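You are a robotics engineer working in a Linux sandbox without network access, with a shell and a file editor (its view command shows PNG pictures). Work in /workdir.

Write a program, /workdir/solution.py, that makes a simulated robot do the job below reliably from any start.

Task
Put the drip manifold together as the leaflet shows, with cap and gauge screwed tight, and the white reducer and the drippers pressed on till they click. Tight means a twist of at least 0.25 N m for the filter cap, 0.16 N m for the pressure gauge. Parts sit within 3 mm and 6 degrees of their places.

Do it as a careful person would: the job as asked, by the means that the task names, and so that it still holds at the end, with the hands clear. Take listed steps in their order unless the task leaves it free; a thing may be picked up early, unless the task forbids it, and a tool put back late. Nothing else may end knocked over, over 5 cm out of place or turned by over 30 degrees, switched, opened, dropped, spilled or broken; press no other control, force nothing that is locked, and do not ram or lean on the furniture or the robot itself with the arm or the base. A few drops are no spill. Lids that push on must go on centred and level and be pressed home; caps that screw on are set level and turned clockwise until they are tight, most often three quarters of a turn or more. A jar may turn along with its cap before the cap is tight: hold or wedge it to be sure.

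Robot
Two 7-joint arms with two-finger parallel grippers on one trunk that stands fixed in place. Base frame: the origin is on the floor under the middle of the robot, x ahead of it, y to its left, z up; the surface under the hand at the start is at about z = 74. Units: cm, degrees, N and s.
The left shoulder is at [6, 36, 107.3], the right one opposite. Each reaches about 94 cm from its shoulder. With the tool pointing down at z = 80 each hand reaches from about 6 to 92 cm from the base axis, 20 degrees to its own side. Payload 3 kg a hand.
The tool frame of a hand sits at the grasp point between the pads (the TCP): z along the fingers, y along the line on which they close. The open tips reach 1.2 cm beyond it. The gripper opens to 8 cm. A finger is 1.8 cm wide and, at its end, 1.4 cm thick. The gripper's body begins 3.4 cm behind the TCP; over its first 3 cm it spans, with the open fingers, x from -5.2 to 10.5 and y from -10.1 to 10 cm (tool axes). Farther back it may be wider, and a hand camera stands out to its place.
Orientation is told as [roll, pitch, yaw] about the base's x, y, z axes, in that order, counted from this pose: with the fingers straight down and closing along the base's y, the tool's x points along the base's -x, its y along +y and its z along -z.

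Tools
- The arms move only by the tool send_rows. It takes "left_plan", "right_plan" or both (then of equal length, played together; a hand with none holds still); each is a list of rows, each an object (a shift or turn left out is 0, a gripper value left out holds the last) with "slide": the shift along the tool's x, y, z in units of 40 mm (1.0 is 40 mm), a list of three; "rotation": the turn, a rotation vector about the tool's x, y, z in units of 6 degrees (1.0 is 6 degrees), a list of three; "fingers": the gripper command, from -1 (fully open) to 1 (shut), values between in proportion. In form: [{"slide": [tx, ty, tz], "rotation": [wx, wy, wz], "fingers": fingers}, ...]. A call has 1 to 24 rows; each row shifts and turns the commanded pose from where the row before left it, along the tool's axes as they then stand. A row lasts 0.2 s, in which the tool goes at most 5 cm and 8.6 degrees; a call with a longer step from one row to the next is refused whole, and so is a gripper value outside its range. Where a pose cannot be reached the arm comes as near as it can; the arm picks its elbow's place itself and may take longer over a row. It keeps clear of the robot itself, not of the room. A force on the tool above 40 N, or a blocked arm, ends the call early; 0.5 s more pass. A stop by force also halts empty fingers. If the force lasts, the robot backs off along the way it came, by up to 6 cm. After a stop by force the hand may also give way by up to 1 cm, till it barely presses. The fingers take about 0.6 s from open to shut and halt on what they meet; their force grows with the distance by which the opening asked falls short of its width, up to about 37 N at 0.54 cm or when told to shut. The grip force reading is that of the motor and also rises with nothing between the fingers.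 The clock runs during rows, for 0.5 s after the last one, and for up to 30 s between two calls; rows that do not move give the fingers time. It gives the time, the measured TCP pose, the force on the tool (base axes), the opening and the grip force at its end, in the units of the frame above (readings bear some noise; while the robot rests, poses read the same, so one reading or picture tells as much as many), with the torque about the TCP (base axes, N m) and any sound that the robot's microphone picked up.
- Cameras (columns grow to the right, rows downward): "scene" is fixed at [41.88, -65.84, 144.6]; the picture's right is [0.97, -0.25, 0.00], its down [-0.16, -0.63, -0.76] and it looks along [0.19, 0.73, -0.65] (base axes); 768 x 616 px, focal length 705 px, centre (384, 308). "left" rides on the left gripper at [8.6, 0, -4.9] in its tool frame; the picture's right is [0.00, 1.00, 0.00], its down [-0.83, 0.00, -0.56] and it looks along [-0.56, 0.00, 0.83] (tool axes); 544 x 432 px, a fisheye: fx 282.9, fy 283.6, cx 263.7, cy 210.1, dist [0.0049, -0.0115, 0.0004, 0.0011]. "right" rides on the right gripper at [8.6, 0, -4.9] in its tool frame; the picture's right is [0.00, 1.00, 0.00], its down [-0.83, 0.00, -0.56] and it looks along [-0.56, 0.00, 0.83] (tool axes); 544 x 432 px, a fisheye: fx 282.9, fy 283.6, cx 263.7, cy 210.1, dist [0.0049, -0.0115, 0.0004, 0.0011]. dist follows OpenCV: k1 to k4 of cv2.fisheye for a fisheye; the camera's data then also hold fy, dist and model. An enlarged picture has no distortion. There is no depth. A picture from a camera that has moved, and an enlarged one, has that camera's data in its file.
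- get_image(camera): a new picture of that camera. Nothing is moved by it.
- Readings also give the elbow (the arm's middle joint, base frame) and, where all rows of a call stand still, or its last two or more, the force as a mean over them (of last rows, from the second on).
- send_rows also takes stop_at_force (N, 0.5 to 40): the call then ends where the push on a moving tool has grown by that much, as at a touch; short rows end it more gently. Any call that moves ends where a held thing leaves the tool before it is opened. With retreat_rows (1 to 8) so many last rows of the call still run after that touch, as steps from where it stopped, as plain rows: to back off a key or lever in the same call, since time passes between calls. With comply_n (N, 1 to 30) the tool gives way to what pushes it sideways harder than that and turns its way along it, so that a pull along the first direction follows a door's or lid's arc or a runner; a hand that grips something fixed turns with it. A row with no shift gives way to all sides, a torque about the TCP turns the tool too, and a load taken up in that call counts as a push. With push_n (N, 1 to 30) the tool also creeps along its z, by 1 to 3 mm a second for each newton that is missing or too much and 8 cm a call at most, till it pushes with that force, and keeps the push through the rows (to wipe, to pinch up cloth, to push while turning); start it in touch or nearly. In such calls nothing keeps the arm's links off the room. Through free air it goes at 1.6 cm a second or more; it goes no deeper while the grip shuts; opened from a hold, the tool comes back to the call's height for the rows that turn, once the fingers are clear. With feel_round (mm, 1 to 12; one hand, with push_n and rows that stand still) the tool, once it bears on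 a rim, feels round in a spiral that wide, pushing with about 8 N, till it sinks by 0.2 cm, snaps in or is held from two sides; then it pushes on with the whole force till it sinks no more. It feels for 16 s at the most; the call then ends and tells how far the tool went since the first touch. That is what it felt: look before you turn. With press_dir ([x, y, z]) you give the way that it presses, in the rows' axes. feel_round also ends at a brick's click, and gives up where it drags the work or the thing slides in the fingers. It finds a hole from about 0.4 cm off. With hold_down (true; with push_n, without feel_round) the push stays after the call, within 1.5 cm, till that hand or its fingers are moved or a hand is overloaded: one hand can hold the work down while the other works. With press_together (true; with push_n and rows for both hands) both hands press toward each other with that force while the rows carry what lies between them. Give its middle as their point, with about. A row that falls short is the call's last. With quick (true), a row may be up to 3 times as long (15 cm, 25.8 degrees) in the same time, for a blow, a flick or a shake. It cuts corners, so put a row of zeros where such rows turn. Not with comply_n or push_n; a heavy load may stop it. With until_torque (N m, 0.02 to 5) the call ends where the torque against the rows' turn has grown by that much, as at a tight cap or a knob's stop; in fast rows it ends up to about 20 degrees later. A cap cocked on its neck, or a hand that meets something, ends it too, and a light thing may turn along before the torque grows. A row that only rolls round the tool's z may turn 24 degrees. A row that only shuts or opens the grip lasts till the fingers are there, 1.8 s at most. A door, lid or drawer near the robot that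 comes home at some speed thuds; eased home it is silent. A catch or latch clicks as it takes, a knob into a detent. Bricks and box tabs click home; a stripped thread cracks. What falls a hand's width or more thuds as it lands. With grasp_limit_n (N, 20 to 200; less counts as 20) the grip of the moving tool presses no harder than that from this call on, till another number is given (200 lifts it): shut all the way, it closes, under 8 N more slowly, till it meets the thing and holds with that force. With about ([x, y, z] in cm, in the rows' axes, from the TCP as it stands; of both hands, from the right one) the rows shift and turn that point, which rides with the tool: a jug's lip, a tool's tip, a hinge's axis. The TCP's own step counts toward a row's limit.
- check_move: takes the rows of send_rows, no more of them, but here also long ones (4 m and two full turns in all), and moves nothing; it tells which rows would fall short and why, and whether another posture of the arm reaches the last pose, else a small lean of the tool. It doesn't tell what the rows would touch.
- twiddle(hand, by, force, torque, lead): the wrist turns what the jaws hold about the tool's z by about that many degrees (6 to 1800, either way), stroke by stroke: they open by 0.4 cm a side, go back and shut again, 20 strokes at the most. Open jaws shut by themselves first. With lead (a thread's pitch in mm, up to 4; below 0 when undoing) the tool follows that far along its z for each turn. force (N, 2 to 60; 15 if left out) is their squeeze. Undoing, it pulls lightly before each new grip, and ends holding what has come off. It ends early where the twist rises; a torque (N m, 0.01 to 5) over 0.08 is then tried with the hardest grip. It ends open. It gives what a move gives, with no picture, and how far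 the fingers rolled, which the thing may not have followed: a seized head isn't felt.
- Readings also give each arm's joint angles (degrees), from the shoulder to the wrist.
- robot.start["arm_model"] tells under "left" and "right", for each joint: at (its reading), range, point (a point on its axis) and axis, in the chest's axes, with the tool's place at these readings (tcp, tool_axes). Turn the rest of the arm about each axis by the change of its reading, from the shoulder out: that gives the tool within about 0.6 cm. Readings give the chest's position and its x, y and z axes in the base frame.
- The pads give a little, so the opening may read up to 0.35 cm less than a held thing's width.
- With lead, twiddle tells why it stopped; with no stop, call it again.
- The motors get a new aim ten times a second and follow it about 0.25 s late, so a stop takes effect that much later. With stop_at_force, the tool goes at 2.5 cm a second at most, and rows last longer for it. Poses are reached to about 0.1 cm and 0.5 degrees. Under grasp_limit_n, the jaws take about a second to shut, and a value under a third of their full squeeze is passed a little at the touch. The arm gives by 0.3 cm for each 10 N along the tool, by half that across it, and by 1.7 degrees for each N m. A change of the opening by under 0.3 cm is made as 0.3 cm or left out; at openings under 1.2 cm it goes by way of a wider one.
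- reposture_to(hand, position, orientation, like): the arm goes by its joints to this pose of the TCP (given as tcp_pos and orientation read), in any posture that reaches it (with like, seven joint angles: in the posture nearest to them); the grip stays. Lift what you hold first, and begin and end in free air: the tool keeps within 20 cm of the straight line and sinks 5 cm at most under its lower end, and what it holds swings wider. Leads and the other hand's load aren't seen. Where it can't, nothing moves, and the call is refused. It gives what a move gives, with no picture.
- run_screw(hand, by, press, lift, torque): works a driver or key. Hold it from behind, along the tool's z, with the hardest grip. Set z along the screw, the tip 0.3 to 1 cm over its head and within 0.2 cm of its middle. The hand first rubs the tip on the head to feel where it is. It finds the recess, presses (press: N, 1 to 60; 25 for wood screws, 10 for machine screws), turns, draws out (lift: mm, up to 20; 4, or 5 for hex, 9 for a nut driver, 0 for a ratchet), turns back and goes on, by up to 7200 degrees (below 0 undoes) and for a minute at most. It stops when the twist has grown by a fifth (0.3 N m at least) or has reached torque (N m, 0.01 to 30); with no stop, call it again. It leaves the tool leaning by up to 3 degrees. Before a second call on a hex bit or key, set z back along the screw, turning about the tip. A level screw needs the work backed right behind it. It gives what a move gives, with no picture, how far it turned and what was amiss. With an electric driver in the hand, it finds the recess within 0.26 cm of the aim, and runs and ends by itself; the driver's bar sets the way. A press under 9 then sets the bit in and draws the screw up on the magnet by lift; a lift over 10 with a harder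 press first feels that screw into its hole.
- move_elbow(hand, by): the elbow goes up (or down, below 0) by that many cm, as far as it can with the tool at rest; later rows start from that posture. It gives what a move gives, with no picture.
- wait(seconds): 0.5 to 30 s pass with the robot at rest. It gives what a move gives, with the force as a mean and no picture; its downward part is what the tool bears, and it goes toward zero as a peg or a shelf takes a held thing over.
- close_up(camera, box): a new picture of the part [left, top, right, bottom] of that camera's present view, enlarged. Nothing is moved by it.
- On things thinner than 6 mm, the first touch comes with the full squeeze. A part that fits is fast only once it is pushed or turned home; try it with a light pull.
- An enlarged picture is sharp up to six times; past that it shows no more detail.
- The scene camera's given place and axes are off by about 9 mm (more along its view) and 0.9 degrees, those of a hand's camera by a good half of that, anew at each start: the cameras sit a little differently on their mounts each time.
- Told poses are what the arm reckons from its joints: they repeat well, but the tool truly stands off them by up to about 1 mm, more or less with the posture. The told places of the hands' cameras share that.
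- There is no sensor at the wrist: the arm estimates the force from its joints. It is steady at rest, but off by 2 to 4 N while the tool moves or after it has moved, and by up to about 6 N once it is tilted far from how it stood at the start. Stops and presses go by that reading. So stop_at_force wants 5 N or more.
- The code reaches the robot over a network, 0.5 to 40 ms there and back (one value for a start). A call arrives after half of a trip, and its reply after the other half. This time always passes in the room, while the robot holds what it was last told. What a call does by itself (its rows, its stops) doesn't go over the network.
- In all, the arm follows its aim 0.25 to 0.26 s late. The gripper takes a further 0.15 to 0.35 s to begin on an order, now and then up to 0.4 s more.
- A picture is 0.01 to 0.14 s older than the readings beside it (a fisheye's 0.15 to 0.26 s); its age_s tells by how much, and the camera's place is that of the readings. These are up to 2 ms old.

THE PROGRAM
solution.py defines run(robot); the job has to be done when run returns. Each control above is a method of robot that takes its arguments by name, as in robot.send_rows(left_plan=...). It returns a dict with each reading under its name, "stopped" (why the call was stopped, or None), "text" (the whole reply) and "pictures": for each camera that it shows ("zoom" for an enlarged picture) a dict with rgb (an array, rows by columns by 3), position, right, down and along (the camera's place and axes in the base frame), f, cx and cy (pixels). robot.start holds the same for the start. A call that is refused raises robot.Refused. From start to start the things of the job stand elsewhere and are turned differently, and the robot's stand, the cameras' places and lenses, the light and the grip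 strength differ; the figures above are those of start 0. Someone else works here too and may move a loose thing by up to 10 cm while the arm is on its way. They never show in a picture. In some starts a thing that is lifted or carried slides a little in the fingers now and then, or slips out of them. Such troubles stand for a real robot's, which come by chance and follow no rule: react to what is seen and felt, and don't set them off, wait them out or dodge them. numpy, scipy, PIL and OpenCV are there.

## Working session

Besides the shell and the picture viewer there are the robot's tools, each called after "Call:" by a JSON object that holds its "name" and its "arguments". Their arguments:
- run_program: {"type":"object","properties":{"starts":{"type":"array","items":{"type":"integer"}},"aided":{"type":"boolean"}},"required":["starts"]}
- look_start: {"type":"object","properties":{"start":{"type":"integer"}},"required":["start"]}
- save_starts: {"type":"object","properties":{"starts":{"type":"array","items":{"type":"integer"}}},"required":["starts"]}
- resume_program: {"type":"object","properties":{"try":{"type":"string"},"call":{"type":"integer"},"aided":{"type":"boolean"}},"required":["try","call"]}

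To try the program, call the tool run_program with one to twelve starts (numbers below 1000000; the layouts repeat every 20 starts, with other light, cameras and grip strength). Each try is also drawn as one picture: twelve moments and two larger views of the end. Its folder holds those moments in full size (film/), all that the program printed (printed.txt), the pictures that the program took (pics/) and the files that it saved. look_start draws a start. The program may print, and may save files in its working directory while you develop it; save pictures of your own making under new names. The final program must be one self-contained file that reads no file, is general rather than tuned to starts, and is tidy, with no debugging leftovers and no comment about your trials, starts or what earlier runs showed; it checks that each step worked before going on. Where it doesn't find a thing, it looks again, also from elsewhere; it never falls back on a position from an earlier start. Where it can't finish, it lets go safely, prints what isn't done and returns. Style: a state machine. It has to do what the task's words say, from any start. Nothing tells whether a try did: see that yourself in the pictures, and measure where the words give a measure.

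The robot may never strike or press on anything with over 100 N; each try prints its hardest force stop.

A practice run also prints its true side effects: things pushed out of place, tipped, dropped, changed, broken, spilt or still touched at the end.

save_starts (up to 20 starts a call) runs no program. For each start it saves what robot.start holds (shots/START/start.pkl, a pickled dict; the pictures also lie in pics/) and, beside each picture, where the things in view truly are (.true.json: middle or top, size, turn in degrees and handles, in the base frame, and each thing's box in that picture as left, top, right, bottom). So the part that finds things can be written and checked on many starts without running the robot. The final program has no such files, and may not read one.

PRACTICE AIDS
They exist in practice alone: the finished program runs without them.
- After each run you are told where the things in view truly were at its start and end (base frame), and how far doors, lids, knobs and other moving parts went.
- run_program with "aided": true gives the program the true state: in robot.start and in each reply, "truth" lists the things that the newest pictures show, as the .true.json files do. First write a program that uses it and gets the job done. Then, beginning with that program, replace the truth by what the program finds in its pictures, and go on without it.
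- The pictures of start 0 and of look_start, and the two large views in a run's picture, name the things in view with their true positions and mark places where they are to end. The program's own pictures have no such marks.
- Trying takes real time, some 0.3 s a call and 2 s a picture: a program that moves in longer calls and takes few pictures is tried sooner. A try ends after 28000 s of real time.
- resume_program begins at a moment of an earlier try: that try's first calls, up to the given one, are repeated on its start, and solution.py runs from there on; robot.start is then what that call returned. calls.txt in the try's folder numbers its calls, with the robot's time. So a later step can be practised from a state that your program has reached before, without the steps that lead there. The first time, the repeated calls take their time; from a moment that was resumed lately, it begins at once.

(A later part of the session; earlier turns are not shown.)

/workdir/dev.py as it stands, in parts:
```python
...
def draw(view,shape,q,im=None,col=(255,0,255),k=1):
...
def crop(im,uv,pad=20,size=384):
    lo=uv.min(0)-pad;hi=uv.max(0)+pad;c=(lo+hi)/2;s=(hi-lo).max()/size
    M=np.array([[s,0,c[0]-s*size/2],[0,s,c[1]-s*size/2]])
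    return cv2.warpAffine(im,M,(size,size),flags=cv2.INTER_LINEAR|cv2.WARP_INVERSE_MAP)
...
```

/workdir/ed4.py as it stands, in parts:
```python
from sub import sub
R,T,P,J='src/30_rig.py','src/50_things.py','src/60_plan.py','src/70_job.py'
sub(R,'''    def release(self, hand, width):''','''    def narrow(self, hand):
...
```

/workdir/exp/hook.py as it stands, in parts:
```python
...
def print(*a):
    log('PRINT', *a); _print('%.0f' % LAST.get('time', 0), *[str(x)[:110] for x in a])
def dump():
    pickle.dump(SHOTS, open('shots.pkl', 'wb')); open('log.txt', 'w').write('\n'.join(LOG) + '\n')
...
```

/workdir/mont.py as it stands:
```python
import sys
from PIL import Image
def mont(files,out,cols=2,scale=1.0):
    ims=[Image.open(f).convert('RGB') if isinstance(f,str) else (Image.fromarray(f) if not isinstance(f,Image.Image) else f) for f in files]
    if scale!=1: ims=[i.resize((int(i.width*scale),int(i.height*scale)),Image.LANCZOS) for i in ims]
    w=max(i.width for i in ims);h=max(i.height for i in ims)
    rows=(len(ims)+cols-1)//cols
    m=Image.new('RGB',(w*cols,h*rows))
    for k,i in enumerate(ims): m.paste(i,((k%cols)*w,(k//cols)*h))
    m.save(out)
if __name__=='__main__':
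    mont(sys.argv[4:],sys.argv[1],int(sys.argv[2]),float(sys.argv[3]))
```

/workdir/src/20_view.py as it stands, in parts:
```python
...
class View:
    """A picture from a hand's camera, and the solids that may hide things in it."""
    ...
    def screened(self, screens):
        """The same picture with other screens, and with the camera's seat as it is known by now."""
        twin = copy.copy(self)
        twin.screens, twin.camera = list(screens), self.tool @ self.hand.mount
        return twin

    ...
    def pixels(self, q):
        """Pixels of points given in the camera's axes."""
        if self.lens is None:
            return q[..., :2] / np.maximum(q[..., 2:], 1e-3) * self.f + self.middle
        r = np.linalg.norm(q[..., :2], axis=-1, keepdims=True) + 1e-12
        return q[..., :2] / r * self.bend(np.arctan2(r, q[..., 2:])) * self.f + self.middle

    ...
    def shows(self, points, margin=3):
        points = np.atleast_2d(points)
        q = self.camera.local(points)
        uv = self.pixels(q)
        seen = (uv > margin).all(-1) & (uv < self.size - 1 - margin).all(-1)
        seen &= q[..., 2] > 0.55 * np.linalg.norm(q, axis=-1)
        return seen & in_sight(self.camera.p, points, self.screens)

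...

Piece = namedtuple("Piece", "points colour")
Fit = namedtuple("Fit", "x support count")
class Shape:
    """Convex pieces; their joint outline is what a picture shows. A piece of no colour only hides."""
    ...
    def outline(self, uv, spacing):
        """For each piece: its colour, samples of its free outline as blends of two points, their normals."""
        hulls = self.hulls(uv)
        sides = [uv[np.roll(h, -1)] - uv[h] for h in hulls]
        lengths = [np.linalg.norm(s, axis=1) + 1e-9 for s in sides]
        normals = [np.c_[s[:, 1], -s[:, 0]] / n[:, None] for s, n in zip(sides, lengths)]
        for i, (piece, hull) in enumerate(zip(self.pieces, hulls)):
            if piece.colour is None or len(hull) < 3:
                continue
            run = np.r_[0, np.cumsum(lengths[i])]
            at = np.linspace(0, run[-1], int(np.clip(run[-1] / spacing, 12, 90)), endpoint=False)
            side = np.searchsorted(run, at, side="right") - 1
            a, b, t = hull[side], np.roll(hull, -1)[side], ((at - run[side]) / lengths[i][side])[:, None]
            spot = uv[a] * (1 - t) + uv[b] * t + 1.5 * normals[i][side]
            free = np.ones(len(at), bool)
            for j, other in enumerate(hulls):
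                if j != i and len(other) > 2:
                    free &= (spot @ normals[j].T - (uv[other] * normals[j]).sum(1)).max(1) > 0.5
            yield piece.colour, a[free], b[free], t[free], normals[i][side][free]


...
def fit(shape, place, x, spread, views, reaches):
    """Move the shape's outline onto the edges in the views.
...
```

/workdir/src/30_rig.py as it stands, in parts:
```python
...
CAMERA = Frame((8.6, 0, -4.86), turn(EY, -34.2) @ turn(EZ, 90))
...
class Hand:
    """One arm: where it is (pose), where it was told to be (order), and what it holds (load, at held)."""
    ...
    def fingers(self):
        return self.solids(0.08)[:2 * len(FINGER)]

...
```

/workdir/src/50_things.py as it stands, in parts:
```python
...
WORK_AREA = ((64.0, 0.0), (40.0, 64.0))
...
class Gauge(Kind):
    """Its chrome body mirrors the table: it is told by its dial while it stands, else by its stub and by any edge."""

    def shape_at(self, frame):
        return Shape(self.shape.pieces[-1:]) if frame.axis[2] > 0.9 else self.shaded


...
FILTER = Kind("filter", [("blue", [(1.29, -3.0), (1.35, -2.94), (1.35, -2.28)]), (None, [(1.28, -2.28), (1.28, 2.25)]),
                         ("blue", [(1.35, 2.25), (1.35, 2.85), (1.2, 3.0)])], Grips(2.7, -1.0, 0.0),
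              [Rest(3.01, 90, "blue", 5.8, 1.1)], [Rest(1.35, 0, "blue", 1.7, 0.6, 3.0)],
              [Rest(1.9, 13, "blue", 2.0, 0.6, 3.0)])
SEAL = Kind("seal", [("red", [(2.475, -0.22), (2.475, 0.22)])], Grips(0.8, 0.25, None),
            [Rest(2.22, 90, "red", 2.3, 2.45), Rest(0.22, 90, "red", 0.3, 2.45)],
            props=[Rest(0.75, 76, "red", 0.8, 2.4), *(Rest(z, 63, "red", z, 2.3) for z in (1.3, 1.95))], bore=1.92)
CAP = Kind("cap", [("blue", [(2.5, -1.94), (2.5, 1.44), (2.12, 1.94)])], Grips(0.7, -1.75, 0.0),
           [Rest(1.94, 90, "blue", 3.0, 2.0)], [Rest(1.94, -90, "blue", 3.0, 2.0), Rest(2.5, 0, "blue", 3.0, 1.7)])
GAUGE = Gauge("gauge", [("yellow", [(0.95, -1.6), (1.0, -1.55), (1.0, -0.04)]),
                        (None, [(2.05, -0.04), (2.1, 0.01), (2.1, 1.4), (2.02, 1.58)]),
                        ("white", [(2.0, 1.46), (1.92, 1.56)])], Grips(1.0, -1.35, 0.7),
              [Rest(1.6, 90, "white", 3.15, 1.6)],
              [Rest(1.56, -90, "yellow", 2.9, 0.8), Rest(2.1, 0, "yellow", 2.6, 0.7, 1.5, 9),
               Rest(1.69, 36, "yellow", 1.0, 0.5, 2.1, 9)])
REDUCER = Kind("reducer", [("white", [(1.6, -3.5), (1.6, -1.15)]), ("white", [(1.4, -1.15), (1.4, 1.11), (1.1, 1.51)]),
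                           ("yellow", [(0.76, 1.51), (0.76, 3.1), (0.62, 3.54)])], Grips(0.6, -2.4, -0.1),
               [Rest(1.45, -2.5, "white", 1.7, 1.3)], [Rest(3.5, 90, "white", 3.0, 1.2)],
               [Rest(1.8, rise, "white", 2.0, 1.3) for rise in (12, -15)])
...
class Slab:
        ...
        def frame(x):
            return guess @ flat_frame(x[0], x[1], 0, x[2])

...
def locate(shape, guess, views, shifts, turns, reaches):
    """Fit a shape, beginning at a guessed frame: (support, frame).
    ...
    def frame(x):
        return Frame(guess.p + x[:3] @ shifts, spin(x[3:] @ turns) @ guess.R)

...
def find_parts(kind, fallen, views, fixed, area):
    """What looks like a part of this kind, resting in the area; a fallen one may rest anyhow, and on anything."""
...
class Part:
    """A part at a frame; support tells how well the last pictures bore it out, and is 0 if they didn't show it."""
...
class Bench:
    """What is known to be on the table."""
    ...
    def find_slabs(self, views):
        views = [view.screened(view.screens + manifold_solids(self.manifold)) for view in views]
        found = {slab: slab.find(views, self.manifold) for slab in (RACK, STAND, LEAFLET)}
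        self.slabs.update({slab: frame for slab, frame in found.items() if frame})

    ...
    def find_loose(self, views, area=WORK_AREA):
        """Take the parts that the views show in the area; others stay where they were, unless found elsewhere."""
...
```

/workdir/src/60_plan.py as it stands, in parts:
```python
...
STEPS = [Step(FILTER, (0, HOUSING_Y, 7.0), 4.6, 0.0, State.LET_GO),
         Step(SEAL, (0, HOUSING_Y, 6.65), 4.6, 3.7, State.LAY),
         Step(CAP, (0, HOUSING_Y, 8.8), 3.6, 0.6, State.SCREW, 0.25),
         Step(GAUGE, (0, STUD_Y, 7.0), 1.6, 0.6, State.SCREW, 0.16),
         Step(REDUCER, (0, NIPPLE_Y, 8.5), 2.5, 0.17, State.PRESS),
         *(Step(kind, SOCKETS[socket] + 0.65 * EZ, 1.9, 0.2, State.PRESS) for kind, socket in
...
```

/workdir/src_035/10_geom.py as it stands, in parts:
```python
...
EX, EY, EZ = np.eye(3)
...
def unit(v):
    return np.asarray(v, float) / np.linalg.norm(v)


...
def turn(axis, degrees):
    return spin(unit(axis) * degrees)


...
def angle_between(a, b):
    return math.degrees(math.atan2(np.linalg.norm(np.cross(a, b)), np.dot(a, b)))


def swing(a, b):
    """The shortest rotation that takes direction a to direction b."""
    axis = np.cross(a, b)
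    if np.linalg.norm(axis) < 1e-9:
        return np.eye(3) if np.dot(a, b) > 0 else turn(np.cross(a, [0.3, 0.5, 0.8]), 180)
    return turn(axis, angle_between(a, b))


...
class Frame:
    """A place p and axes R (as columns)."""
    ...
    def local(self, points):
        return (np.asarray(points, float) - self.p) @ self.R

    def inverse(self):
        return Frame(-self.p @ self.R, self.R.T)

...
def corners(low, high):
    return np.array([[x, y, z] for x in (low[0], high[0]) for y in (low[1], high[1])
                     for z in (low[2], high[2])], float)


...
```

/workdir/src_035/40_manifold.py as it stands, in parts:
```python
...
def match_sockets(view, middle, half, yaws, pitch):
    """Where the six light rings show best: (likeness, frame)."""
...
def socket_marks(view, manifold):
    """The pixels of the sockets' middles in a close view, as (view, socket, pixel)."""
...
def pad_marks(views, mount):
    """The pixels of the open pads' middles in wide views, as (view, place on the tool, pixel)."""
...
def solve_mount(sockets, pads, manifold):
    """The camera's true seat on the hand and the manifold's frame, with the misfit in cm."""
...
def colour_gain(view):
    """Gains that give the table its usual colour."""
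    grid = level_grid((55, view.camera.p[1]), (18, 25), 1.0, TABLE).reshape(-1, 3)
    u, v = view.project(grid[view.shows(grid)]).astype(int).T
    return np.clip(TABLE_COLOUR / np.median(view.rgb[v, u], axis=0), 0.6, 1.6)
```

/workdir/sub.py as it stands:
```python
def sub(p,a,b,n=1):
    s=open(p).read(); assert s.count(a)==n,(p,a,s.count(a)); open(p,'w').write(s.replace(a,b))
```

View /workdir/runs/037_start405/film.png

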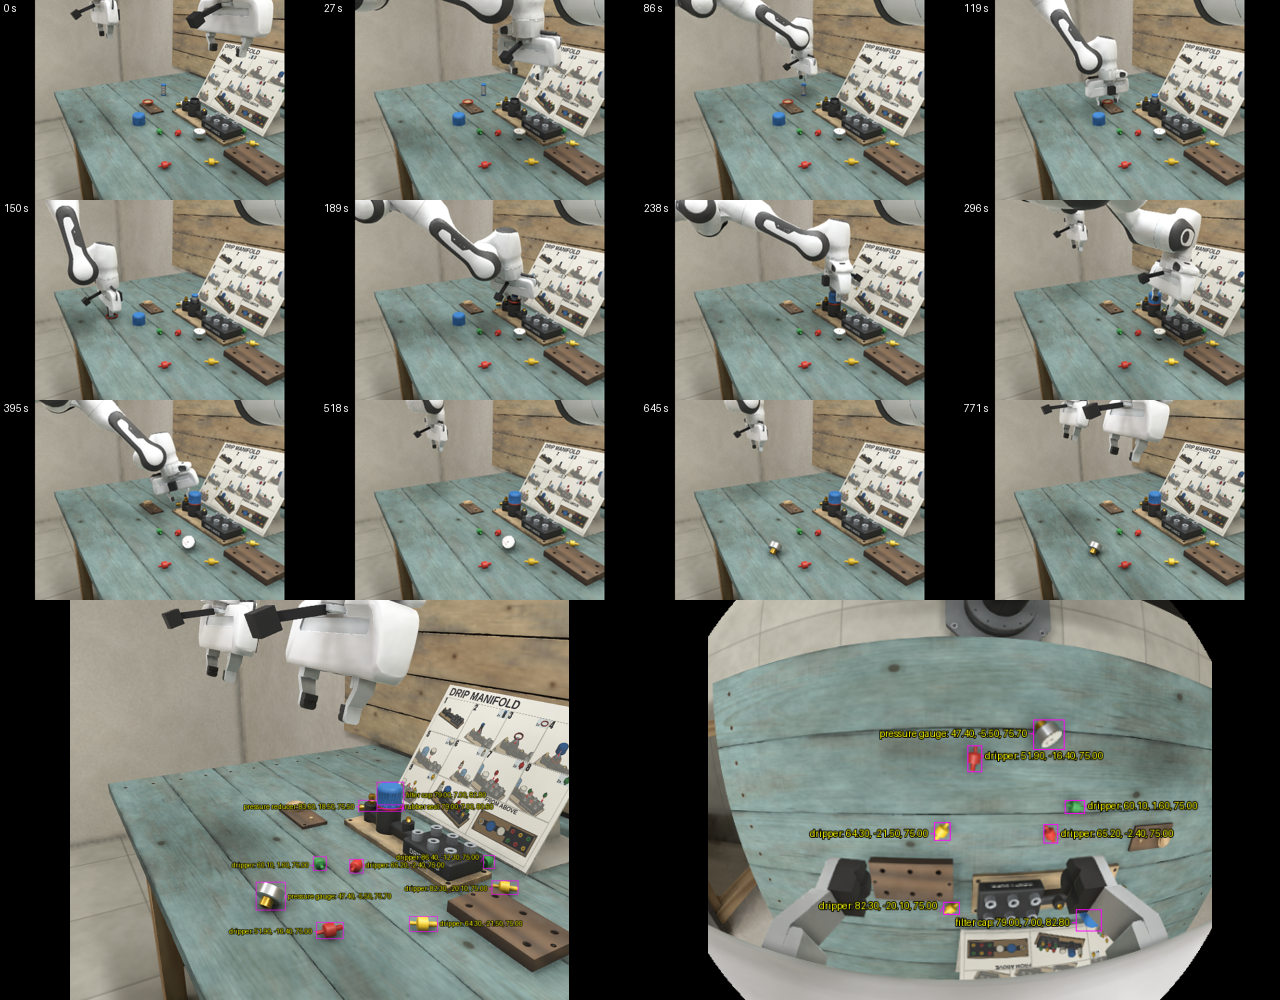

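```bash
cd /workdir && ls runs/037_start405/pics | grep png | tr '\n' ' '; echo; awk '$1>130' runs/037_start405/calls.txt | grep -n "get_image\|close_up\|wait\|repost" | cut -d: -f2 | tr '\n' ';'; cat runs/037_start405/pics/$(ls runs/037_start405/pics | grep json | tail -1); cat dev.py
```

```text
000_left.png 000_right.png 000_scene.png 002_left.png 003_right.png 006_left.png 007_right.png 009_left.png 010_right.png 015_zoom.png 016_left.png 018_zoom.png 021_zoom.png 022_left.png 026_zoom.png 027_right.png 029_zoom.png 032_zoom.png 033_right.png 037_left.png 038_zoom.png 041_zoom.png 049_zoom.png 057_zoom.png 060_left.png 061_zoom.png 063_zoom.png 080_left.png 081_zoom.png 084_zoom.png 091_zoom.png 098_zoom.png 102_zoom.png 114_zoom.png 116_left.png 117_zoom.png 119_zoom.png 127_zoom.png 169_zoom.png 173_right.png 174_zoom.png 176_zoom.png 178_right.png 180_right.png 182_right.png 187_left.png 188_right.png 190_left.png 191_right.png 193_left.png 194_right.png 198_left.png 200_left.png 201_zoom.png 203_zoom.png 205_left.png 207_left.png 208_zoom.png 210_zoom.png 213_left.png 215_left.png 216_zoom.png 218_zoom.png 220_left.png 222_left.png 223_zoom.png 225_zoom.png 238_left.png 239_right.png 241_left.png 242_right.png 244_left.png 245_right.png 249_right.png 252_left.png 254_left.png 257_right.png 260_right.png 262_right.png 265_right.png 270_left.png 271_right.png 273_left.png 274_right.png 276_left.png 277_right.png 280_right.png 284_left.png 286_left.png 289_right.png 291_right.png 295_right.png 299_left.png 300_zoom.png 302_zoom.png 316_left.png 317_zoom.png 319_zoom.png 331_left.png 332_right.png 334_left.png 335_right.png 337_left.png 338_right.png 342_right.png 346_left.png 348_left.png 351_right.png 353_right.png 356_right.png 358_right.png 362_left.png 365_right.png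 368_left.png 372_right.png 375_left.png 377_left.png 381_right.png 383_right.png 386_right.png 388_right.png 391_left.png 394_right.png 398_left.png 
141 287.8 s close_up;144 295.8 s get_image;145 296.1 s close_up;147 298.8 s close_up;149 301.7 s get_image;151 306.3 s get_image;153 311.2 s get_image;157 320.7 s get_image;158 320.8 s get_image;160 323.7 s get_image;161 323.7 s get_image;163 326.4 s get_image;164 326.4 s get_image;167 353.9 s get_image;169 356.9 s get_image;170 358.2 s close_up;172 361.0 s close_up;174 363.7 s get_image;176 366.7 s get_image;177 368.5 s close_up;179 371.8 s close_up;181 374.5 s get_image;183 377.6 s get_image;184 379.3 s close_up;186 382.6 s close_up;188 385.3 s get_image;190 388.3 s get_image;191 390.1 s close_up;193 393.4 s close_up;204 416.0 s get_image;205 416.0 s get_image;207 418.9 s get_image;208 418.9 s get_image;210 421.7 s get_image;211 421.7 s get_image;214 438.9 s get_image;217 447.2 s get_image;219 450.8 s get_image;222 459.4 s get_image;224 464.7 s get_image;226 470.4 s get_image;229 479.2 s get_image;233 490.8 s get_image;234 490.8 s get_image;236 493.7 s get_image;237 493.7 s get_image;239 496.4 s get_image;240 496.4 s get_image;243 513.1 s get_image;246 521.5 s get_image;248 525.1 s get_image;251 533.7 s get_image;253 537.6 s get_image;256 545.3 s get_image;260 559.4 s get_image;261 560.9 s close_up;263 563.3 s close_up;276 588.8 s get_image;277 589.9 s close_up;279 592.2 s close_up;290 613.1 s get_image;291 613.2 s get_image;293 616.1 s get_image;294 616.1 s get_image;296 618.8 s get_image;297 618.8 s get_image;299 636.9 s reposture_to;301 640.7 s get_image;304 649.1 s get_image;306 652.8 s get_image;309 661.6 s get_image;311 665.2 s get_image;314 673.0 s get_image;316 678.6 s get_image;319 685.7 s get_image;322 692.1 s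 get_image;325 697.5 s get_image;329 705.7 s get_image;332 714.0 s get_image;334 717.8 s get_image;337 726.4 s get_image;339 729.9 s get_image;342 738.0 s get_image;344 743.8 s get_image;347 750.9 s get_image;350 757.4 s get_image;353 762.9 s get_image;{"position": [56.46, 35.24, 93.8], "right": [0.0108, 1.0, 0.0006], "down": [0.9441, -0.0103, 0.3294], "along": [0.3294, -0.0031, -0.9442], "f": 282.9, "cx": 263.7, "cy": 210.1, "fy": 283.6, "dist": [0.0049, -0.0115, 0.0004, 0.0011], "model": "fisheye", "age_s": 0.218}import pickle, glob, json, sys, numpy as np, cv2
from mont import mont
np.set_printoptions(precision=3, suppress=True, linewidth=200)
for f in sorted(glob.glob('/workdir/src/[0-9]*.py')): exec(compile(open(f).read(),f,'exec'))
def draw(view,shape,q,im=None,col=(255,0,255),k=1):
    if im is None: im=cv2.resize(np.clip(view.rgb,0,255).astype(np.uint8),None,fx=k,fy=k,interpolation=cv2.INTER_CUBIC)
    uv=view.pixels(q)
    for c,a,b,t,n in shape.outline(uv,3):
        P=q[a]*(1-t)+q[b]*t
        if not len(P): continue
        ok=view.shows(view.camera(P))
        for (u,v),o in zip((view.pixels(P)+0.5)*k-0.5,ok):
            if abs(u)<5000 and abs(v)<5000: cv2.circle(im,(int(round(u*16)),int(round(v*16))),int(max(10,np.ptp(uv,axis=0).max()*k*16/300)),col if o else (0,255,255),-1,cv2.LINE_AA,4)
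    return im
def crop(im,uv,pad=20,size=384):
    lo=uv.min(0)-pad;hi=uv.max(0)+pad;c=(lo+hi)/2;s=(hi-lo).max()/size
    M=np.array([[s,0,c[0]-s*size/2],[0,s,c[1]-s*size/2]])
    return cv2.warpAffine(im,M,(size,size),flags=cv2.INTER_LINEAR|cv2.WARP_INVERSE_MAP)
def shots(run):
    S=pickle.load(open(f'/workdir/runs/{run}/shots.pkl','rb'))
    return S
def mkview(s,hand=None,screens=True):
    p=dict(s); p['rgb']=cv2.imdecode(s['png'],1)
    h=None
    if s['cam']!='scene':
        h=hand or Hand(s['cam'],1 if s['cam']=='left' else -1)
        if hand is None: h.mount=Frame(*s['mount']); h.gain=s['gain']
        a,b,w=s['poses'][s['cam']]; h.pose=Frame(a,b); h.width=w
    v=View(p,h,[Box(Frame(a,b),-h_,h_) for a,b,h_ in s['screens']] if screens else [])
    v.poses={h:Frame(a,b) for h,(a,b,w) in s['poses'].items()}; v.widths={h:w for h,(a,b,w) in s['poses'].items()}; v.cam=s['cam']; v.who=s['who']
    return v
def truth(start):
    T={}
    for c in ['scene','left','right']:
        for t in json.load(open(f'/workdir/shots/{start%20}/pics/000_{c}.true.json'))['things']: T[(t['name'],tuple(t['centre']))]=t
    return list(T.values())
def hands_for(start):
    import os
    run='007_start%d'%start if start<10 else '008_start%d'%start
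    C=pickle.load(open(f'/workdir/runs/{run}/calib.pkl','rb')); H={}
    for n,(p,R,mp,mR,g) in C.items():
        h=Hand(n,1 if n=='left' else -1); h.mount=Frame(p,R); h.manifold=Frame(mp,mR); h.gain=g; H[n]=h
    return H,run
VERBOSE=False
def log(*a):
    if VERBOSE: print(*a)
def bench_for(start):
    """Bench built from the saved survey (cached)."""
    import os
    H,run=hands_for(start); f=f'/workdir/v/bench{start}.pkl'
    b=Bench([s.kind for s in STEPS]); b.manifold=H['left'].manifold
    K={k.name:k for k in (RED,GREEN,YELLOW,FILTER,SEAL,CAP,GAUGE,REDUCER,RACK,STAND,LEAFLET)}
    if os.path.exists(f):
        sl,lo=pickle.load(open(f,'rb'))
        b.slabs={K[n]:Frame(p,R) for n,p,R in sl}; b.loose=[Part(K[n],Frame(p,R)) for n,p,R in lo]
    else:
        V=[mkview(x,H.get(x['cam'])) for x in shots(run)]; V=[v for v in V if v.lens is not None]
        b.find_slabs(V[2:8]); b.find_loose(V)
        pickle.dump(([(k.name,x.p,x.R) for k,x in b.slabs.items()],[(p.kind.name,p.frame.p,p.frame.R) for p in b.loose]),open(f,'wb'))
    for h in H.values(): h.pose=h.order=h.park; h.width=8.0
    H["left"].other,H["right"].other=H["right"],H["left"]
    return b,(H['left'],H['right'])
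```

```bash
cd /workdir && python3 - <<'E'
import cv2,numpy as np
P='runs/037_start405/pics/'
def sheet(names,out,n=4,w=400,h=318):
    T=[]
    for f in names:
        im=cv2.imread(P+f+'.png'); im=cv2.resize(im,(w,h),interpolation=cv2.INTER_AREA); cv2.putText(im,f,(4,16),0,0.55,(0,0,255),2); T.append(im)
    T+=[np.zeros_like(T[0])]*(-len(T)%n)
    cv2.imwrite(out,np.vstack([np.hstack(T[i:i+n]) for i in range(0,len(T),n)]))
sheet('173_right 174_zoom 176_zoom 178_right 180_right 182_right 188_right 198_left 200_left 201_zoom 203_zoom 225_zoom'.split(),'v/a.png')
sheet('249_right 257_right 260_right 262_right 295_right 299_left 300_zoom 302_zoom 316_left 317_zoom 319_zoom 342_right'.split(),'v/b.png')
E
```

```text
(no output)
```

View /workdir/v/a.png

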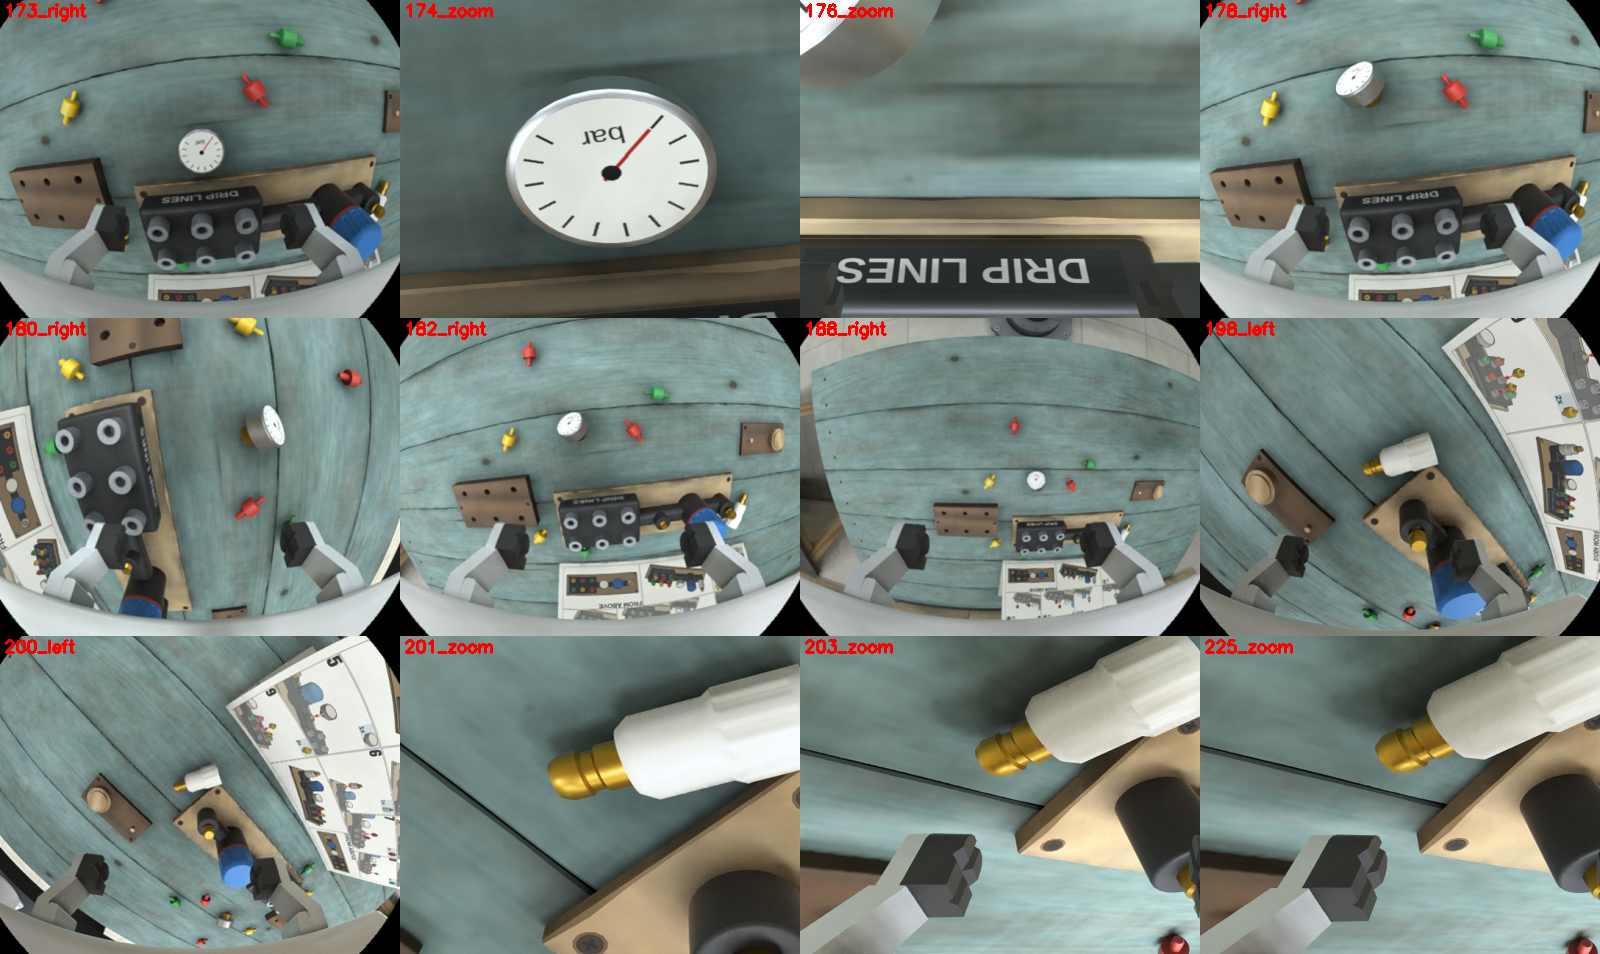

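View /workdir/v/b.png

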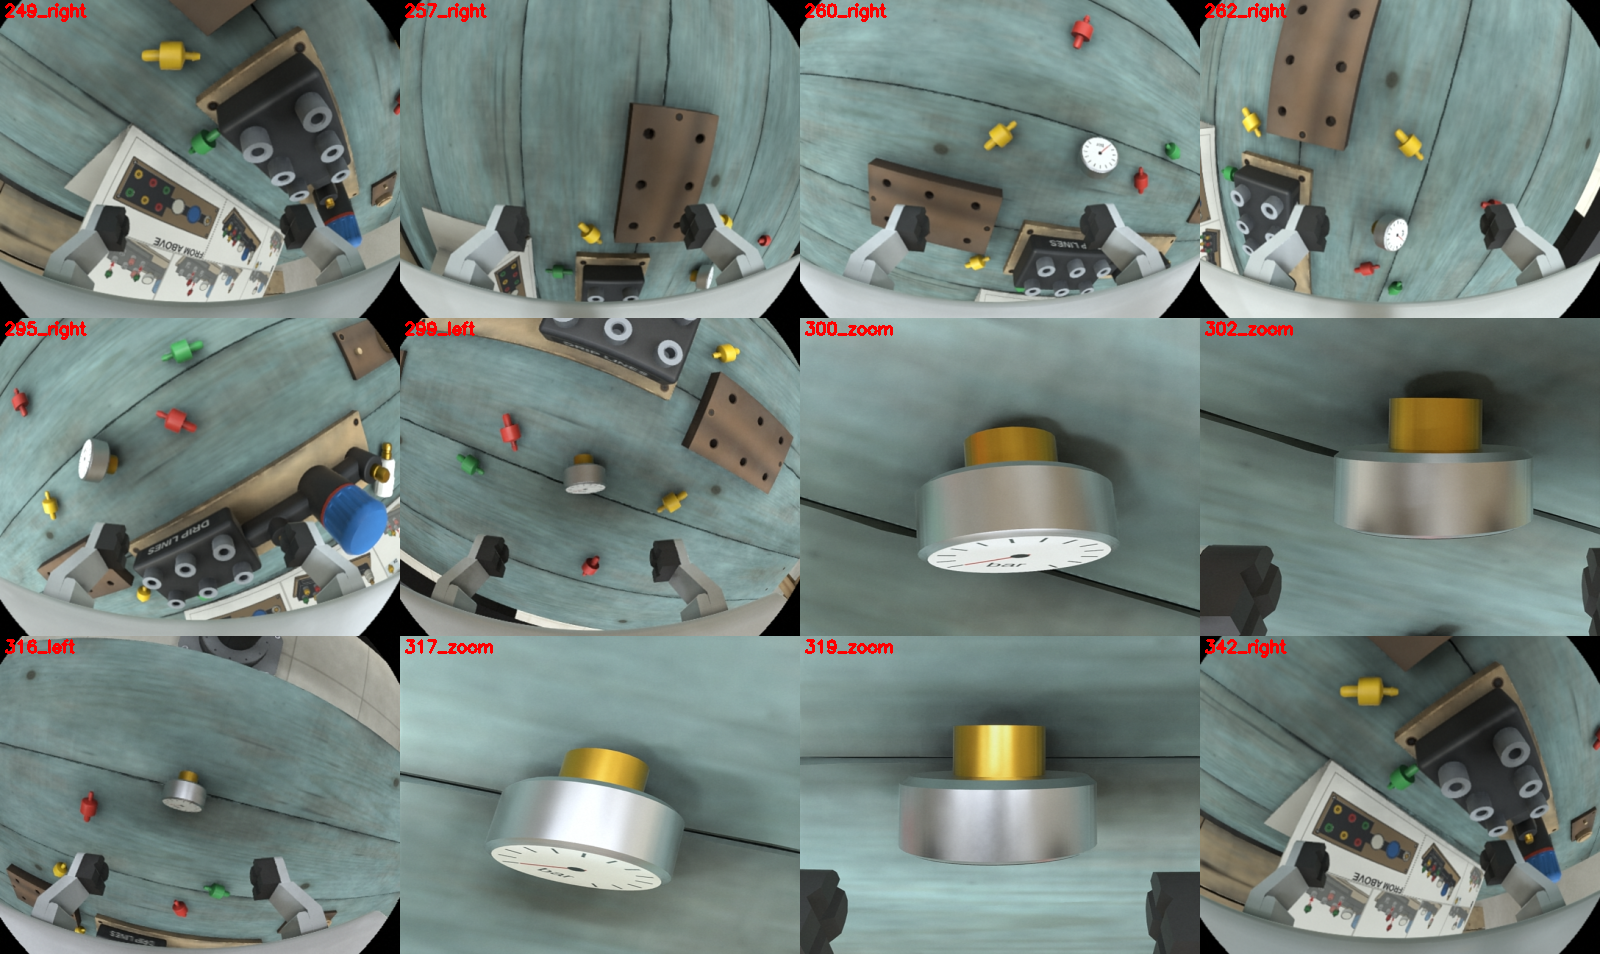

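```bash
cd /workdir && export OMP_NUM_THREADS=1 && cat > fromrun.py <<'E'
"""Views rebuilt from a try's pics folder (final builds keep no shots)."""
import dev, os
from dev import *
def load_run(run):
    P=f'/workdir/runs/{run}/pics/'; H={'left':Hand('left',1),'right':Hand('right',-1)}
    H['left'].other,H['right'].other=H['right'],H['left']
    raw={}; last={}
    for f in sorted(os.listdir(P)):
        if not f.endswith('.png') or 'scene' in f: continue
        d=json.load(open(P+f[:-4]+'.json')); d['rgb']=cv2.imread(P+f)[:,:,::-1].copy()
        R=np.c_[d['right'],d['down'],d['along']]; u,_,vt=np.linalg.svd(R); cam=Frame(d['position'],u@vt)
        name=f[4:-4]
        if name=='zoom': name=min(last,key=lambda n:np.linalg.norm(last[n]-cam.p))
        last[name]=cam.p; raw[int(f[:3]),name]=(d,cam@CAMERA.inverse(),'zoom' in f)
    def view(key):
        d,pose,z=raw[key]; h=H[key[1]]; h.pose=pose; h.width=8.0
        v=View(d,h,h.fingers()); v.key=key; return v
    for n,h in H.items(): h.gain=colour_gain(view((0,n)))
    return H,raw,view
def calibrated(run,zooms):
    H,raw,view=load_run(run)
    wide=[k for k in raw if not raw[k][2] and k[0]<=max(max(z) for z in zooms.values())+1]
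    V=[view(k) for k in wide]
    _,man=max((match_sockets(v,(70,-5),(20,34),range(-16,17,4),0.2) for v in V),key=lambda f:f[0])
    for n,h in H.items():
        marks=[]
        for i in zooms[n]:
            key=next(k for k in raw if k[0]==i); raw[i,n]=raw[key]; marks+=socket_marks(view((i,n)),man)
        mount,m,_=solve_mount(marks,[],man); pads=pad_marks([v for v in V if v.hand is h],mount)
        h.mount,h.manifold,mis=solve_mount(marks,pads,m); print(n,len(marks),h.manifold.p,mis)
    b=Bench([s.kind for s in STEPS]); b.manifold=H['left'].manifold; b.find_slabs(V)
    return H,raw,view,b,V
E
cat > t40.py <<'E'
from fromrun import *
H,raw,view,b,V=calibrated('037_start405',{'left':(15,18,21),'right':(26,29,32)})
dev.VERBOSE=True
b.find_loose(V)
for st in STEPS[:3]: b.fitted.append(Part(st.kind,Frame(b.manifold(st.place))))
b.loose=[p for p in b.loose if p.kind not in (FILTER,SEAL,CAP)]
b.fallen.add(GAUGE)
for rng in ((187,194),(238,245),(270,277),(331,338)):
    print(rng); W=[view(k) for k in raw if rng[0]<=k[0]<=rng[1]]
    fixed=b.fixed(); W=[v.screened(v.screens+fixed) for v in W]
    for p in find_parts(GAUGE,True,W,fixed,WORK_AREA)+find_parts(REDUCER,False,W,fixed,WORK_AREA): print('   ',p.kind.name,'%.2f'%p.support,p.frame.p,p.frame.axis)
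E
time python3 t40.py
```

```text
left 18 [79.051 -8.76  73.98 ] 0.009484310290293934
right 18 [79.038 -8.864 73.981] 0.000932290898986701
  found red dripper 1.00 [ 51.926 -16.502  74.993] [-0.993  0.12  -0.009]
  found cap 0.99 [57.249 13.175 75.935] [-0. -0.  1.]
  found red dripper 0.99 [65.303 -2.493 74.975] [-0.835 -0.55  -0.008]
  found yellow dripper 0.99 [ 82.382 -20.202  75.012] [-0.695  0.718  0.03 ]
  found green dripper 0.99 [60.115  1.528 74.946] [-0.188 -0.982  0.007]
  found green dripper 0.98 [ 86.451 -12.374  74.923] [ 0.997  0.08  -0.018]
  found yellow dripper 0.98 [ 64.368 -21.611  75.049] [-0.827  0.563  0.009]
  found gauge 0.98 [70.182 -8.213 75.589] [-0. -0.  1.]
  found seal 0.96 [67.965 27.274 76.22 ] [-0.  0.  1.]
  found filter 0.90 [81.494 36.778 77.008] [0. 0. 1.]
  found reducer 0.81 [81.906 18.609 75.418] [-0.92   0.391 -0.029]
(187, 194)
    reducer 0.83 [82.006 18.576 75.408] [-0.919  0.393 -0.01 ]
(238, 245)
    reducer 0.83 [83.568 18.507 75.505] [-0.927  0.375 -0.003]
(270, 277)
    reducer 0.88 [83.761 18.506 75.425] [-0.929  0.371 -0.003]
(331, 338)
    gauge 0.68 [47.63  -5.932 75.53 ] [0.813 0.132 0.567]
    gauge 0.70 [47.581 -6.047 75.614] [ 0.819 -0.102  0.564]
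    gauge 0.82 [47.419 -5.492 75.59 ] [0.658 0.436 0.614]
    gauge 0.63 [47.402 -6.003 75.708] [ 0.461 -0.667  0.585]
    reducer 0.83 [83.706 18.532 75.44 ] [-0.929  0.371 -0.003]
real	0m48.469s
user	0m46.055s
sys	0m1.168s
```

```bash
cd /workdir && export OMP_NUM_THREADS=1 && grep -n "outline(" *.py src/*.py exp/*.py | grep -v solution | cut -c1-140; sed -n 1,40p t36.py; sed -n 1,40p t34.py; ls t*.py | tr '\n' ' '
```

```text
dev.py:8:    for c,a,b,t,n in shape.outline(uv,3):
src/20_view.py:85:    def outline(self, uv, spacing):
src/20_view.py:136:            for colour, a, b, t, normals in shape.outline(uv, max(3.0, 0.1 * scale)):
import dev,sys,os
from dev import *
K={k.name:k for k in (RED,GREEN,YELLOW,FILTER,SEAL,CAP,GAUGE,REDUCER)}
name=sys.argv[1]; tiles=[]
for run in sorted(os.listdir('runs')):
    if run[:3]<'029' or not os.path.exists(f'runs/{run}/shots.pkl'): continue
    if len(sys.argv)>2 and not any(a in run for a in sys.argv[2:]): continue
    for i,s in enumerate(shots(run)):
        if 'bring' in s['who'] and s['loads'] and name in list(s['loads'].values())[0][0]:
            (hn,(kn,p,R)),=s['loads'].items(); v=mkview(s); h=v.hand; h.load=Part(K[kn],None); h.held=Frame(p,R)
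            v=v.screened(h.fingers())
            fits=[]; dev.log=lambda *a:fits.append(a[1])
            sup,held=find_in_hand(h,v)
            print(run,i,kn,'%.2f'%sup,held.p-p,'turn %.1f'%(tilt_of(held)-tilt_of(h.held)),fits[0])
            q=v.camera.local((h.pose@held)(K[kn].shaded.points))
            im=draw(v,K[kn].shaded,q); tiles.append(crop(im,v.pixels(q),30,400))
n=4; tiles=tiles[-12:]; tiles+= [np.zeros_like(tiles[0])]*(-len(tiles)%n)
cv2.imwrite('v/a.png',np.vstack([np.hstack(tiles[i:i+n]) for i in range(0,len(tiles),n)])[:,:,::-1])
import dev,sys
from dev import *
K={k.name:k for k in (RED,GREEN,YELLOW,FILTER,SEAL,CAP,GAUGE,REDUCER)}
def cases(runs):
  for run in runs:
    S=shots(run); nominal=None; last=None
    for i,s in enumerate(S):
        if 'sharpen' in s['who']: nominal=None
        if 'hand_over' not in s['who']: continue
        (hn,(kn,p,R)),=s['loads'].items()
        if nominal is None: nominal=Frame(p,R)
        if hn==s['cam']: continue
        key=tuple(np.round(s['poses'][s['cam']][0],1))
        if key==last: continue
        last=key
        yield run,i,s,hn,K[kn],nominal
if __name__=='__main__':
  out={}
  for run,i,s,hn,kind,nominal in cases(sys.argv[1:]):
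    v=mkview(s); h=Hand(hn,1); h.pose=v.poses[hn]; h.width=v.widths[hn]; h.load=Part(kind,None); h.held=nominal
    own=v.screens[:8]; res=[]
    anyshape=Shape([Piece(p,'any') for p,c in kind.shape.pieces])
    for name,scr in (('cur',v.screens),('noscr',own),('thin',own+h.solids(-0.3))):
        w=v.screened(scr); sup,held=find_in_hand(h,w); res.append((name,sup,held))
        if name!='cur':
            tool=h.pose; shifts=tool.R.T*np.array([[0.4],[0.25],[0.4]]); g=tool@held
            turns=np.array([8*tool.R[:,1],3*unit(np.cross(tool.R[:,1],g.axis))])
            sup,fr=locate(anyshape,g,[w],shifts,turns,(0.06,0.04,0.04)); res.append((name+'+any',sup,tool.inverse()@fr))
    print(run[4:],i,kind.name[:6],' | '.join('%.2f x%5.2f z%5.2f t%.1f'%(sup,*(held.p-nominal.p)[[0,2]],angle_between(held.axis,nominal.axis)) for n,sup,held in res))
    for n,sup,held in res: out.setdefault((kind.name,n),[]).append((held.p-nominal.p)[[0,2]])
  for k,v in out.items(): print(k,np.median(v,0),np.std(v,0))
t1.py t10.py t11.py t12.py t13.py t14.py t15.py t16.py t17.py t18.py t19.py t2.py t20.py t21.py t22.py t23.py t24.py t25.py t3.py t30.py t31.py t32.py t33.py t34.py t35.py t36.py t4.py t40.py t5.py t5b.py t6.py t7.py t8.py t9.py tm.py 
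```

```bash
cd /workdir && export OMP_NUM_THREADS=1 && python3 - <<'E'
from sub import sub
V='src/20_view.py'
sub(V,'''    def outline(self, uv, spacing):
        """For each piece: its colour, samples of its free outline as blends of two points, their normals."""
        hulls = self.hulls(uv)
''','''    def outline(self, q, uv, spacing):
        """For each piece: its colour, samples of its free outline as blends of two points, their normals.

        q holds the points in the camera's axes, uv their pixels. A piece stands out from a farther one of another colour.
        """
        hulls = self.hulls(uv)
        depths = [np.linalg.norm(q[a:b].mean(0)) for a, b in zip(self.starts, self.starts[1:])]
''')
sub(V,'''                if j != i and len(other) > 2:
''','''                if j != i and len(other) > 2 and (
                        OLD[0] or  #DEV
                        depths[j] < depths[i] or self.pieces[j].colour == piece.colour):
''')
sub(V,"shape.outline(uv, max(3.0, 0.1 * scale))","shape.outline(q, uv, max(3.0, 0.1 * scale))")
sub(V,'Piece = namedtuple(','OLD = [False]  #DEV\nPiece = namedtuple(')
sub('dev.py','shape.outline(uv,3)','shape.outline(q,uv,3)')
T='src/50_things.py'
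sub(T,'''    """Its chrome body mirrors the table: it is told by its dial while it stands, else by its stub and by any edge."""

''','''    """Its chrome body mirrors the table: while it stands, it is told by its dial alone."""

''')
E
cat > t41.py <<'E'
from fromrun import *
H,raw,view,b,V=calibrated('037_start405',{'left':(15,18,21),'right':(26,29,32)})
for st in STEPS[:3]: b.fitted.append(Part(st.kind,Frame(b.manifold(st.place))))
fixed=b.fixed()
W={k:view(k).screened(view(k).screens+fixed) for k in raw if k[0]>=178}
pickle.dump(1,open('v/x.pkl','wb'))
P=GAUGE.shape.pieces
shapes={'shaded':GAUGE.shaded,'dial+any':Shape([P[0],Piece(P[1].points,'any'),P[2]]),'dial':GAUGE.shape}
g1=Frame((64.2,-11.6,75.69),turn(EZ,-140)@turn(EY,54))
near=[W[k] for k in W if k[0] in (178,180,182,260,295,299)]
best=max((locate(shapes['dial'],Frame(g1.p+(dx,dy,0),turn(EZ,y)@turn(EY,54)),near,np.diag([.6,.6,.1]),np.array([[0,0,15],[4,0,0]]),(0.8,0.6,0.4,0.3,0.2,0.15)) for dx in (-1,0,1) for dy in (-1,0,1) for y in (-170,-150,-130)),key=lambda f:f[0])
print(best[0],best[1].p,best[1].axis)
tiles=[]
for k,v in W.items():
    g=best[1] if k[0]<=302 else Frame((47.42,-5.49,75.65),swing(EZ,unit((0.68,0.43,0.59))))
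    if 302<k[0]<331 or v.shows(g.p+corners((-1,-1,0),(1,1,1))).sum()<3: continue
    out=[]
    for n,sh in shapes.items():
        f=fit(sh,lambda x,v:v.camera.local(g(sh.points)+x),np.zeros(3),(0.2,0.2,0.05),[v],(0.3,0.2,0.15))
        out.append('%s %.2f/%d'%(n,f.support,f.count))
    print(k,'d %.0f ang %.0f'%(np.linalg.norm(v.camera.p-g.p),angle_between(g.axis,v.camera.p-g.p)),out)
    sh=shapes['dial+any']; q=v.camera.local(g(sh.points)); im=draw(v,sh,q,k=3); tiles.append(crop(im,(v.pixels(q)+.5)*3,25,200))
n=8; tiles=tiles[:40]; tiles+= [np.zeros_like(tiles[0])]*(-len(tiles)%n)
cv2.imwrite('v/a.png',np.vstack([np.hstack(tiles[i:i+n]) for i in range(0,len(tiles),n)])[:,:,::-1])
E
time python3 t41.py
```

```text
left 18 [79.051 -8.76  73.98 ] 0.009484310290293934
right 18 [79.038 -8.864 73.981] 0.000932290898986701
0.8567073170731707 [ 64.166 -11.067  75.79 ] [-0.721 -0.372  0.585]
(178, 'right') d 19 ang 58 ['shaded 0.71/92', 'dial+any 0.70/129', 'dial 0.94/64']
(180, 'right') d 20 ang 67 ['shaded 0.62/92', 'dial+any 0.71/119', 'dial 0.87/60']
(182, 'right') d 30 ang 51 ['shaded 0.87/67', 'dial+any 0.87/83', 'dial 0.83/41']
(187, 'left') d 56 ang 61 ['shaded 0.92/36', 'dial+any 0.93/44', 'dial 1.00/22']
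(188, 'right') d 47 ang 26 ['shaded 0.86/42', 'dial+any 0.90/52', 'dial 1.00/24']
(190, 'left') d 73 ang 75 ['shaded 0.92/24', 'dial+any 0.94/31', 'dial 0.94/17']
(191, 'right') d 58 ang 24 ['shaded 0.83/36', 'dial+any 0.86/43', 'dial 1.00/20']
(193, 'left') d 70 ang 88 ['shaded 0.57/30', 'dial+any 0.75/36', 'dial 0.40/20']
(194, 'right') d 52 ang 44 ['shaded 0.73/41', 'dial+any 0.80/49', 'dial 0.83/24']
(198, 'left') d 44 ang 112 ['shaded 0.65/17', 'dial+any 0.65/17', 'dial 0.67/12']
(200, 'left') d 53 ang 105 ['shaded 0.66/41', 'dial+any 0.63/41', 'dial 0.64/22']
(205, 'left') d 44 ang 112 ['shaded 0.40/25', 'dial+any 0.40/25', 'dial 0.62/16']
(207, 'left') d 52 ang 104 ['shaded 0.71/41', 'dial+any 0.66/41', 'dial 0.59/22']
(213, 'left') d 44 ang 111 ['shaded 0.36/25', 'dial+any 0.36/25', 'dial 0.56/16']
(215, 'left') d 53 ang 104 ['shaded 0.61/41', 'dial+any 0.61/41', 'dial 0.55/22']
(220, 'left') d 44 ang 112 ['shaded 0.38/24', 'dial+any 0.38/24', 'dial 0.56/16']
(222, 'left') d 53 ang 104 ['shaded 0.66/41', 'dial+any 0.61/41', 'dial 0.59/22']
(238, 'left') d 54 ang 62 ['shaded 0.92/37', 'dial+any 0.93/45', 'dial 0.96/23']
(239, 'right') d 45 ang 28 ['shaded 0.82/44', 'dial+any 0.85/54', 'dial 1.00/25']
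(241, 'left') d 72 ang 75 ['shaded 0.95/22', 'dial+any 1.00/28', 'dial 0.94/16']
(242, 'right') d 56 ang 25 ['shaded 0.84/37', 'dial+any 0.84/45', 'dial 1.00/21']
(244, 'left') d 68 ang 89 ['shaded 0.81/31', 'dial+any 0.70/37', 'dial 0.60/20']
(245, 'right') d 51 ang 46 ['shaded 0.81/42', 'dial+any 0.84/51', 'dial 0.88/25']
(252, 'left') d 36 ang 106 ['shaded 0.76/49', 'dial+any 0.67/49', 'dial 0.48/27']
(257, 'right') d 37 ang 80 ['shaded 0.71/41', 'dial+any 0.76/50', 'dial 0.90/29']
(260, 'right') d 23 ang 35 ['shaded 0.80/65', 'dial+any 0.83/107', 'dial 0.82/49']
(262, 'right') d 25 ang 54 ['shaded 0.91/77', 'dial+any 0.81/99', 'dial 0.76/49']
(265, 'right') d 18 ang 30 ['shaded 0.66/74', 'dial+any 0.64/139', 'dial 0.58/65']
(270, 'left') d 58 ang 61 ['shaded 0.91/34', 'dial+any 0.90/42', 'dial 1.00/21']
(271, 'right') d 48 ang 25 ['shaded 0.88/41', 'dial+any 0.88/51', 'dial 1.00/24']
(273, 'left') d 75 ang 74 ['shaded 0.96/28', 'dial+any 0.97/34', 'dial 1.00/18']
(274, 'right') d 59 ang 23 ['shaded 0.94/36', 'dial+any 0.95/43', 'dial 1.00/20']
(276, 'left') d 71 ang 87 ['shaded 0.79/29', 'dial+any 0.74/35', 'dial 0.74/19']
(277, 'right') d 53 ang 43 ['shaded 0.74/39', 'dial+any 0.79/48', 'dial 0.83/24']
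(284, 'left') d 35 ang 106 ['shaded 0.75/60', 'dial+any 0.60/60', 'dial 0.42/33']
(289, 'right') d 37 ang 80 ['shaded 0.68/40', 'dial+any 0.73/48', 'dial 0.93/28']
(295, 'right') d 21 ang 73 ['shaded 0.77/90', 'dial+any 0.76/112', 'dial 0.82/57']
(299, 'left') d 20 ang 74 ['shaded 0.66/92', 'dial+any 0.68/113', 'dial 0.82/57']
(300, 'left') d 20 ang 74 ['shaded 0.43/129', 'dial+any 0.57/216', 'dial 0.69/126']
(302, 'left') d 12 ang 98 ['shaded 0.58/147', 'dial+any 0.58/147', 'dial 0.47/72']
(331, 'left') d 49 ang 47 ['shaded 0.81/42', 'dial+any 0.82/51', 'dial 0.96/25']
(332, 'right') d 44 ang 69 ['shaded 0.86/44', 'dial+any 0.87/53', 'dial 0.93/27']
(334, 'left') d 65 ang 51 ['shaded 0.87/23', 'dial+any 0.89/27', 'dial 0.86/14']
(335, 'right') d 57 ang 88 ['shaded 0.79/34', 'dial+any 0.68/40', 'dial 0.67/21']
(338, 'right') d 58 ang 76 ['shaded 0.88/34', 'dial+any 0.90/40', 'dial 0.95/20']
real	0m13.492s
user	0m12.428s
sys	0m0.916s
```

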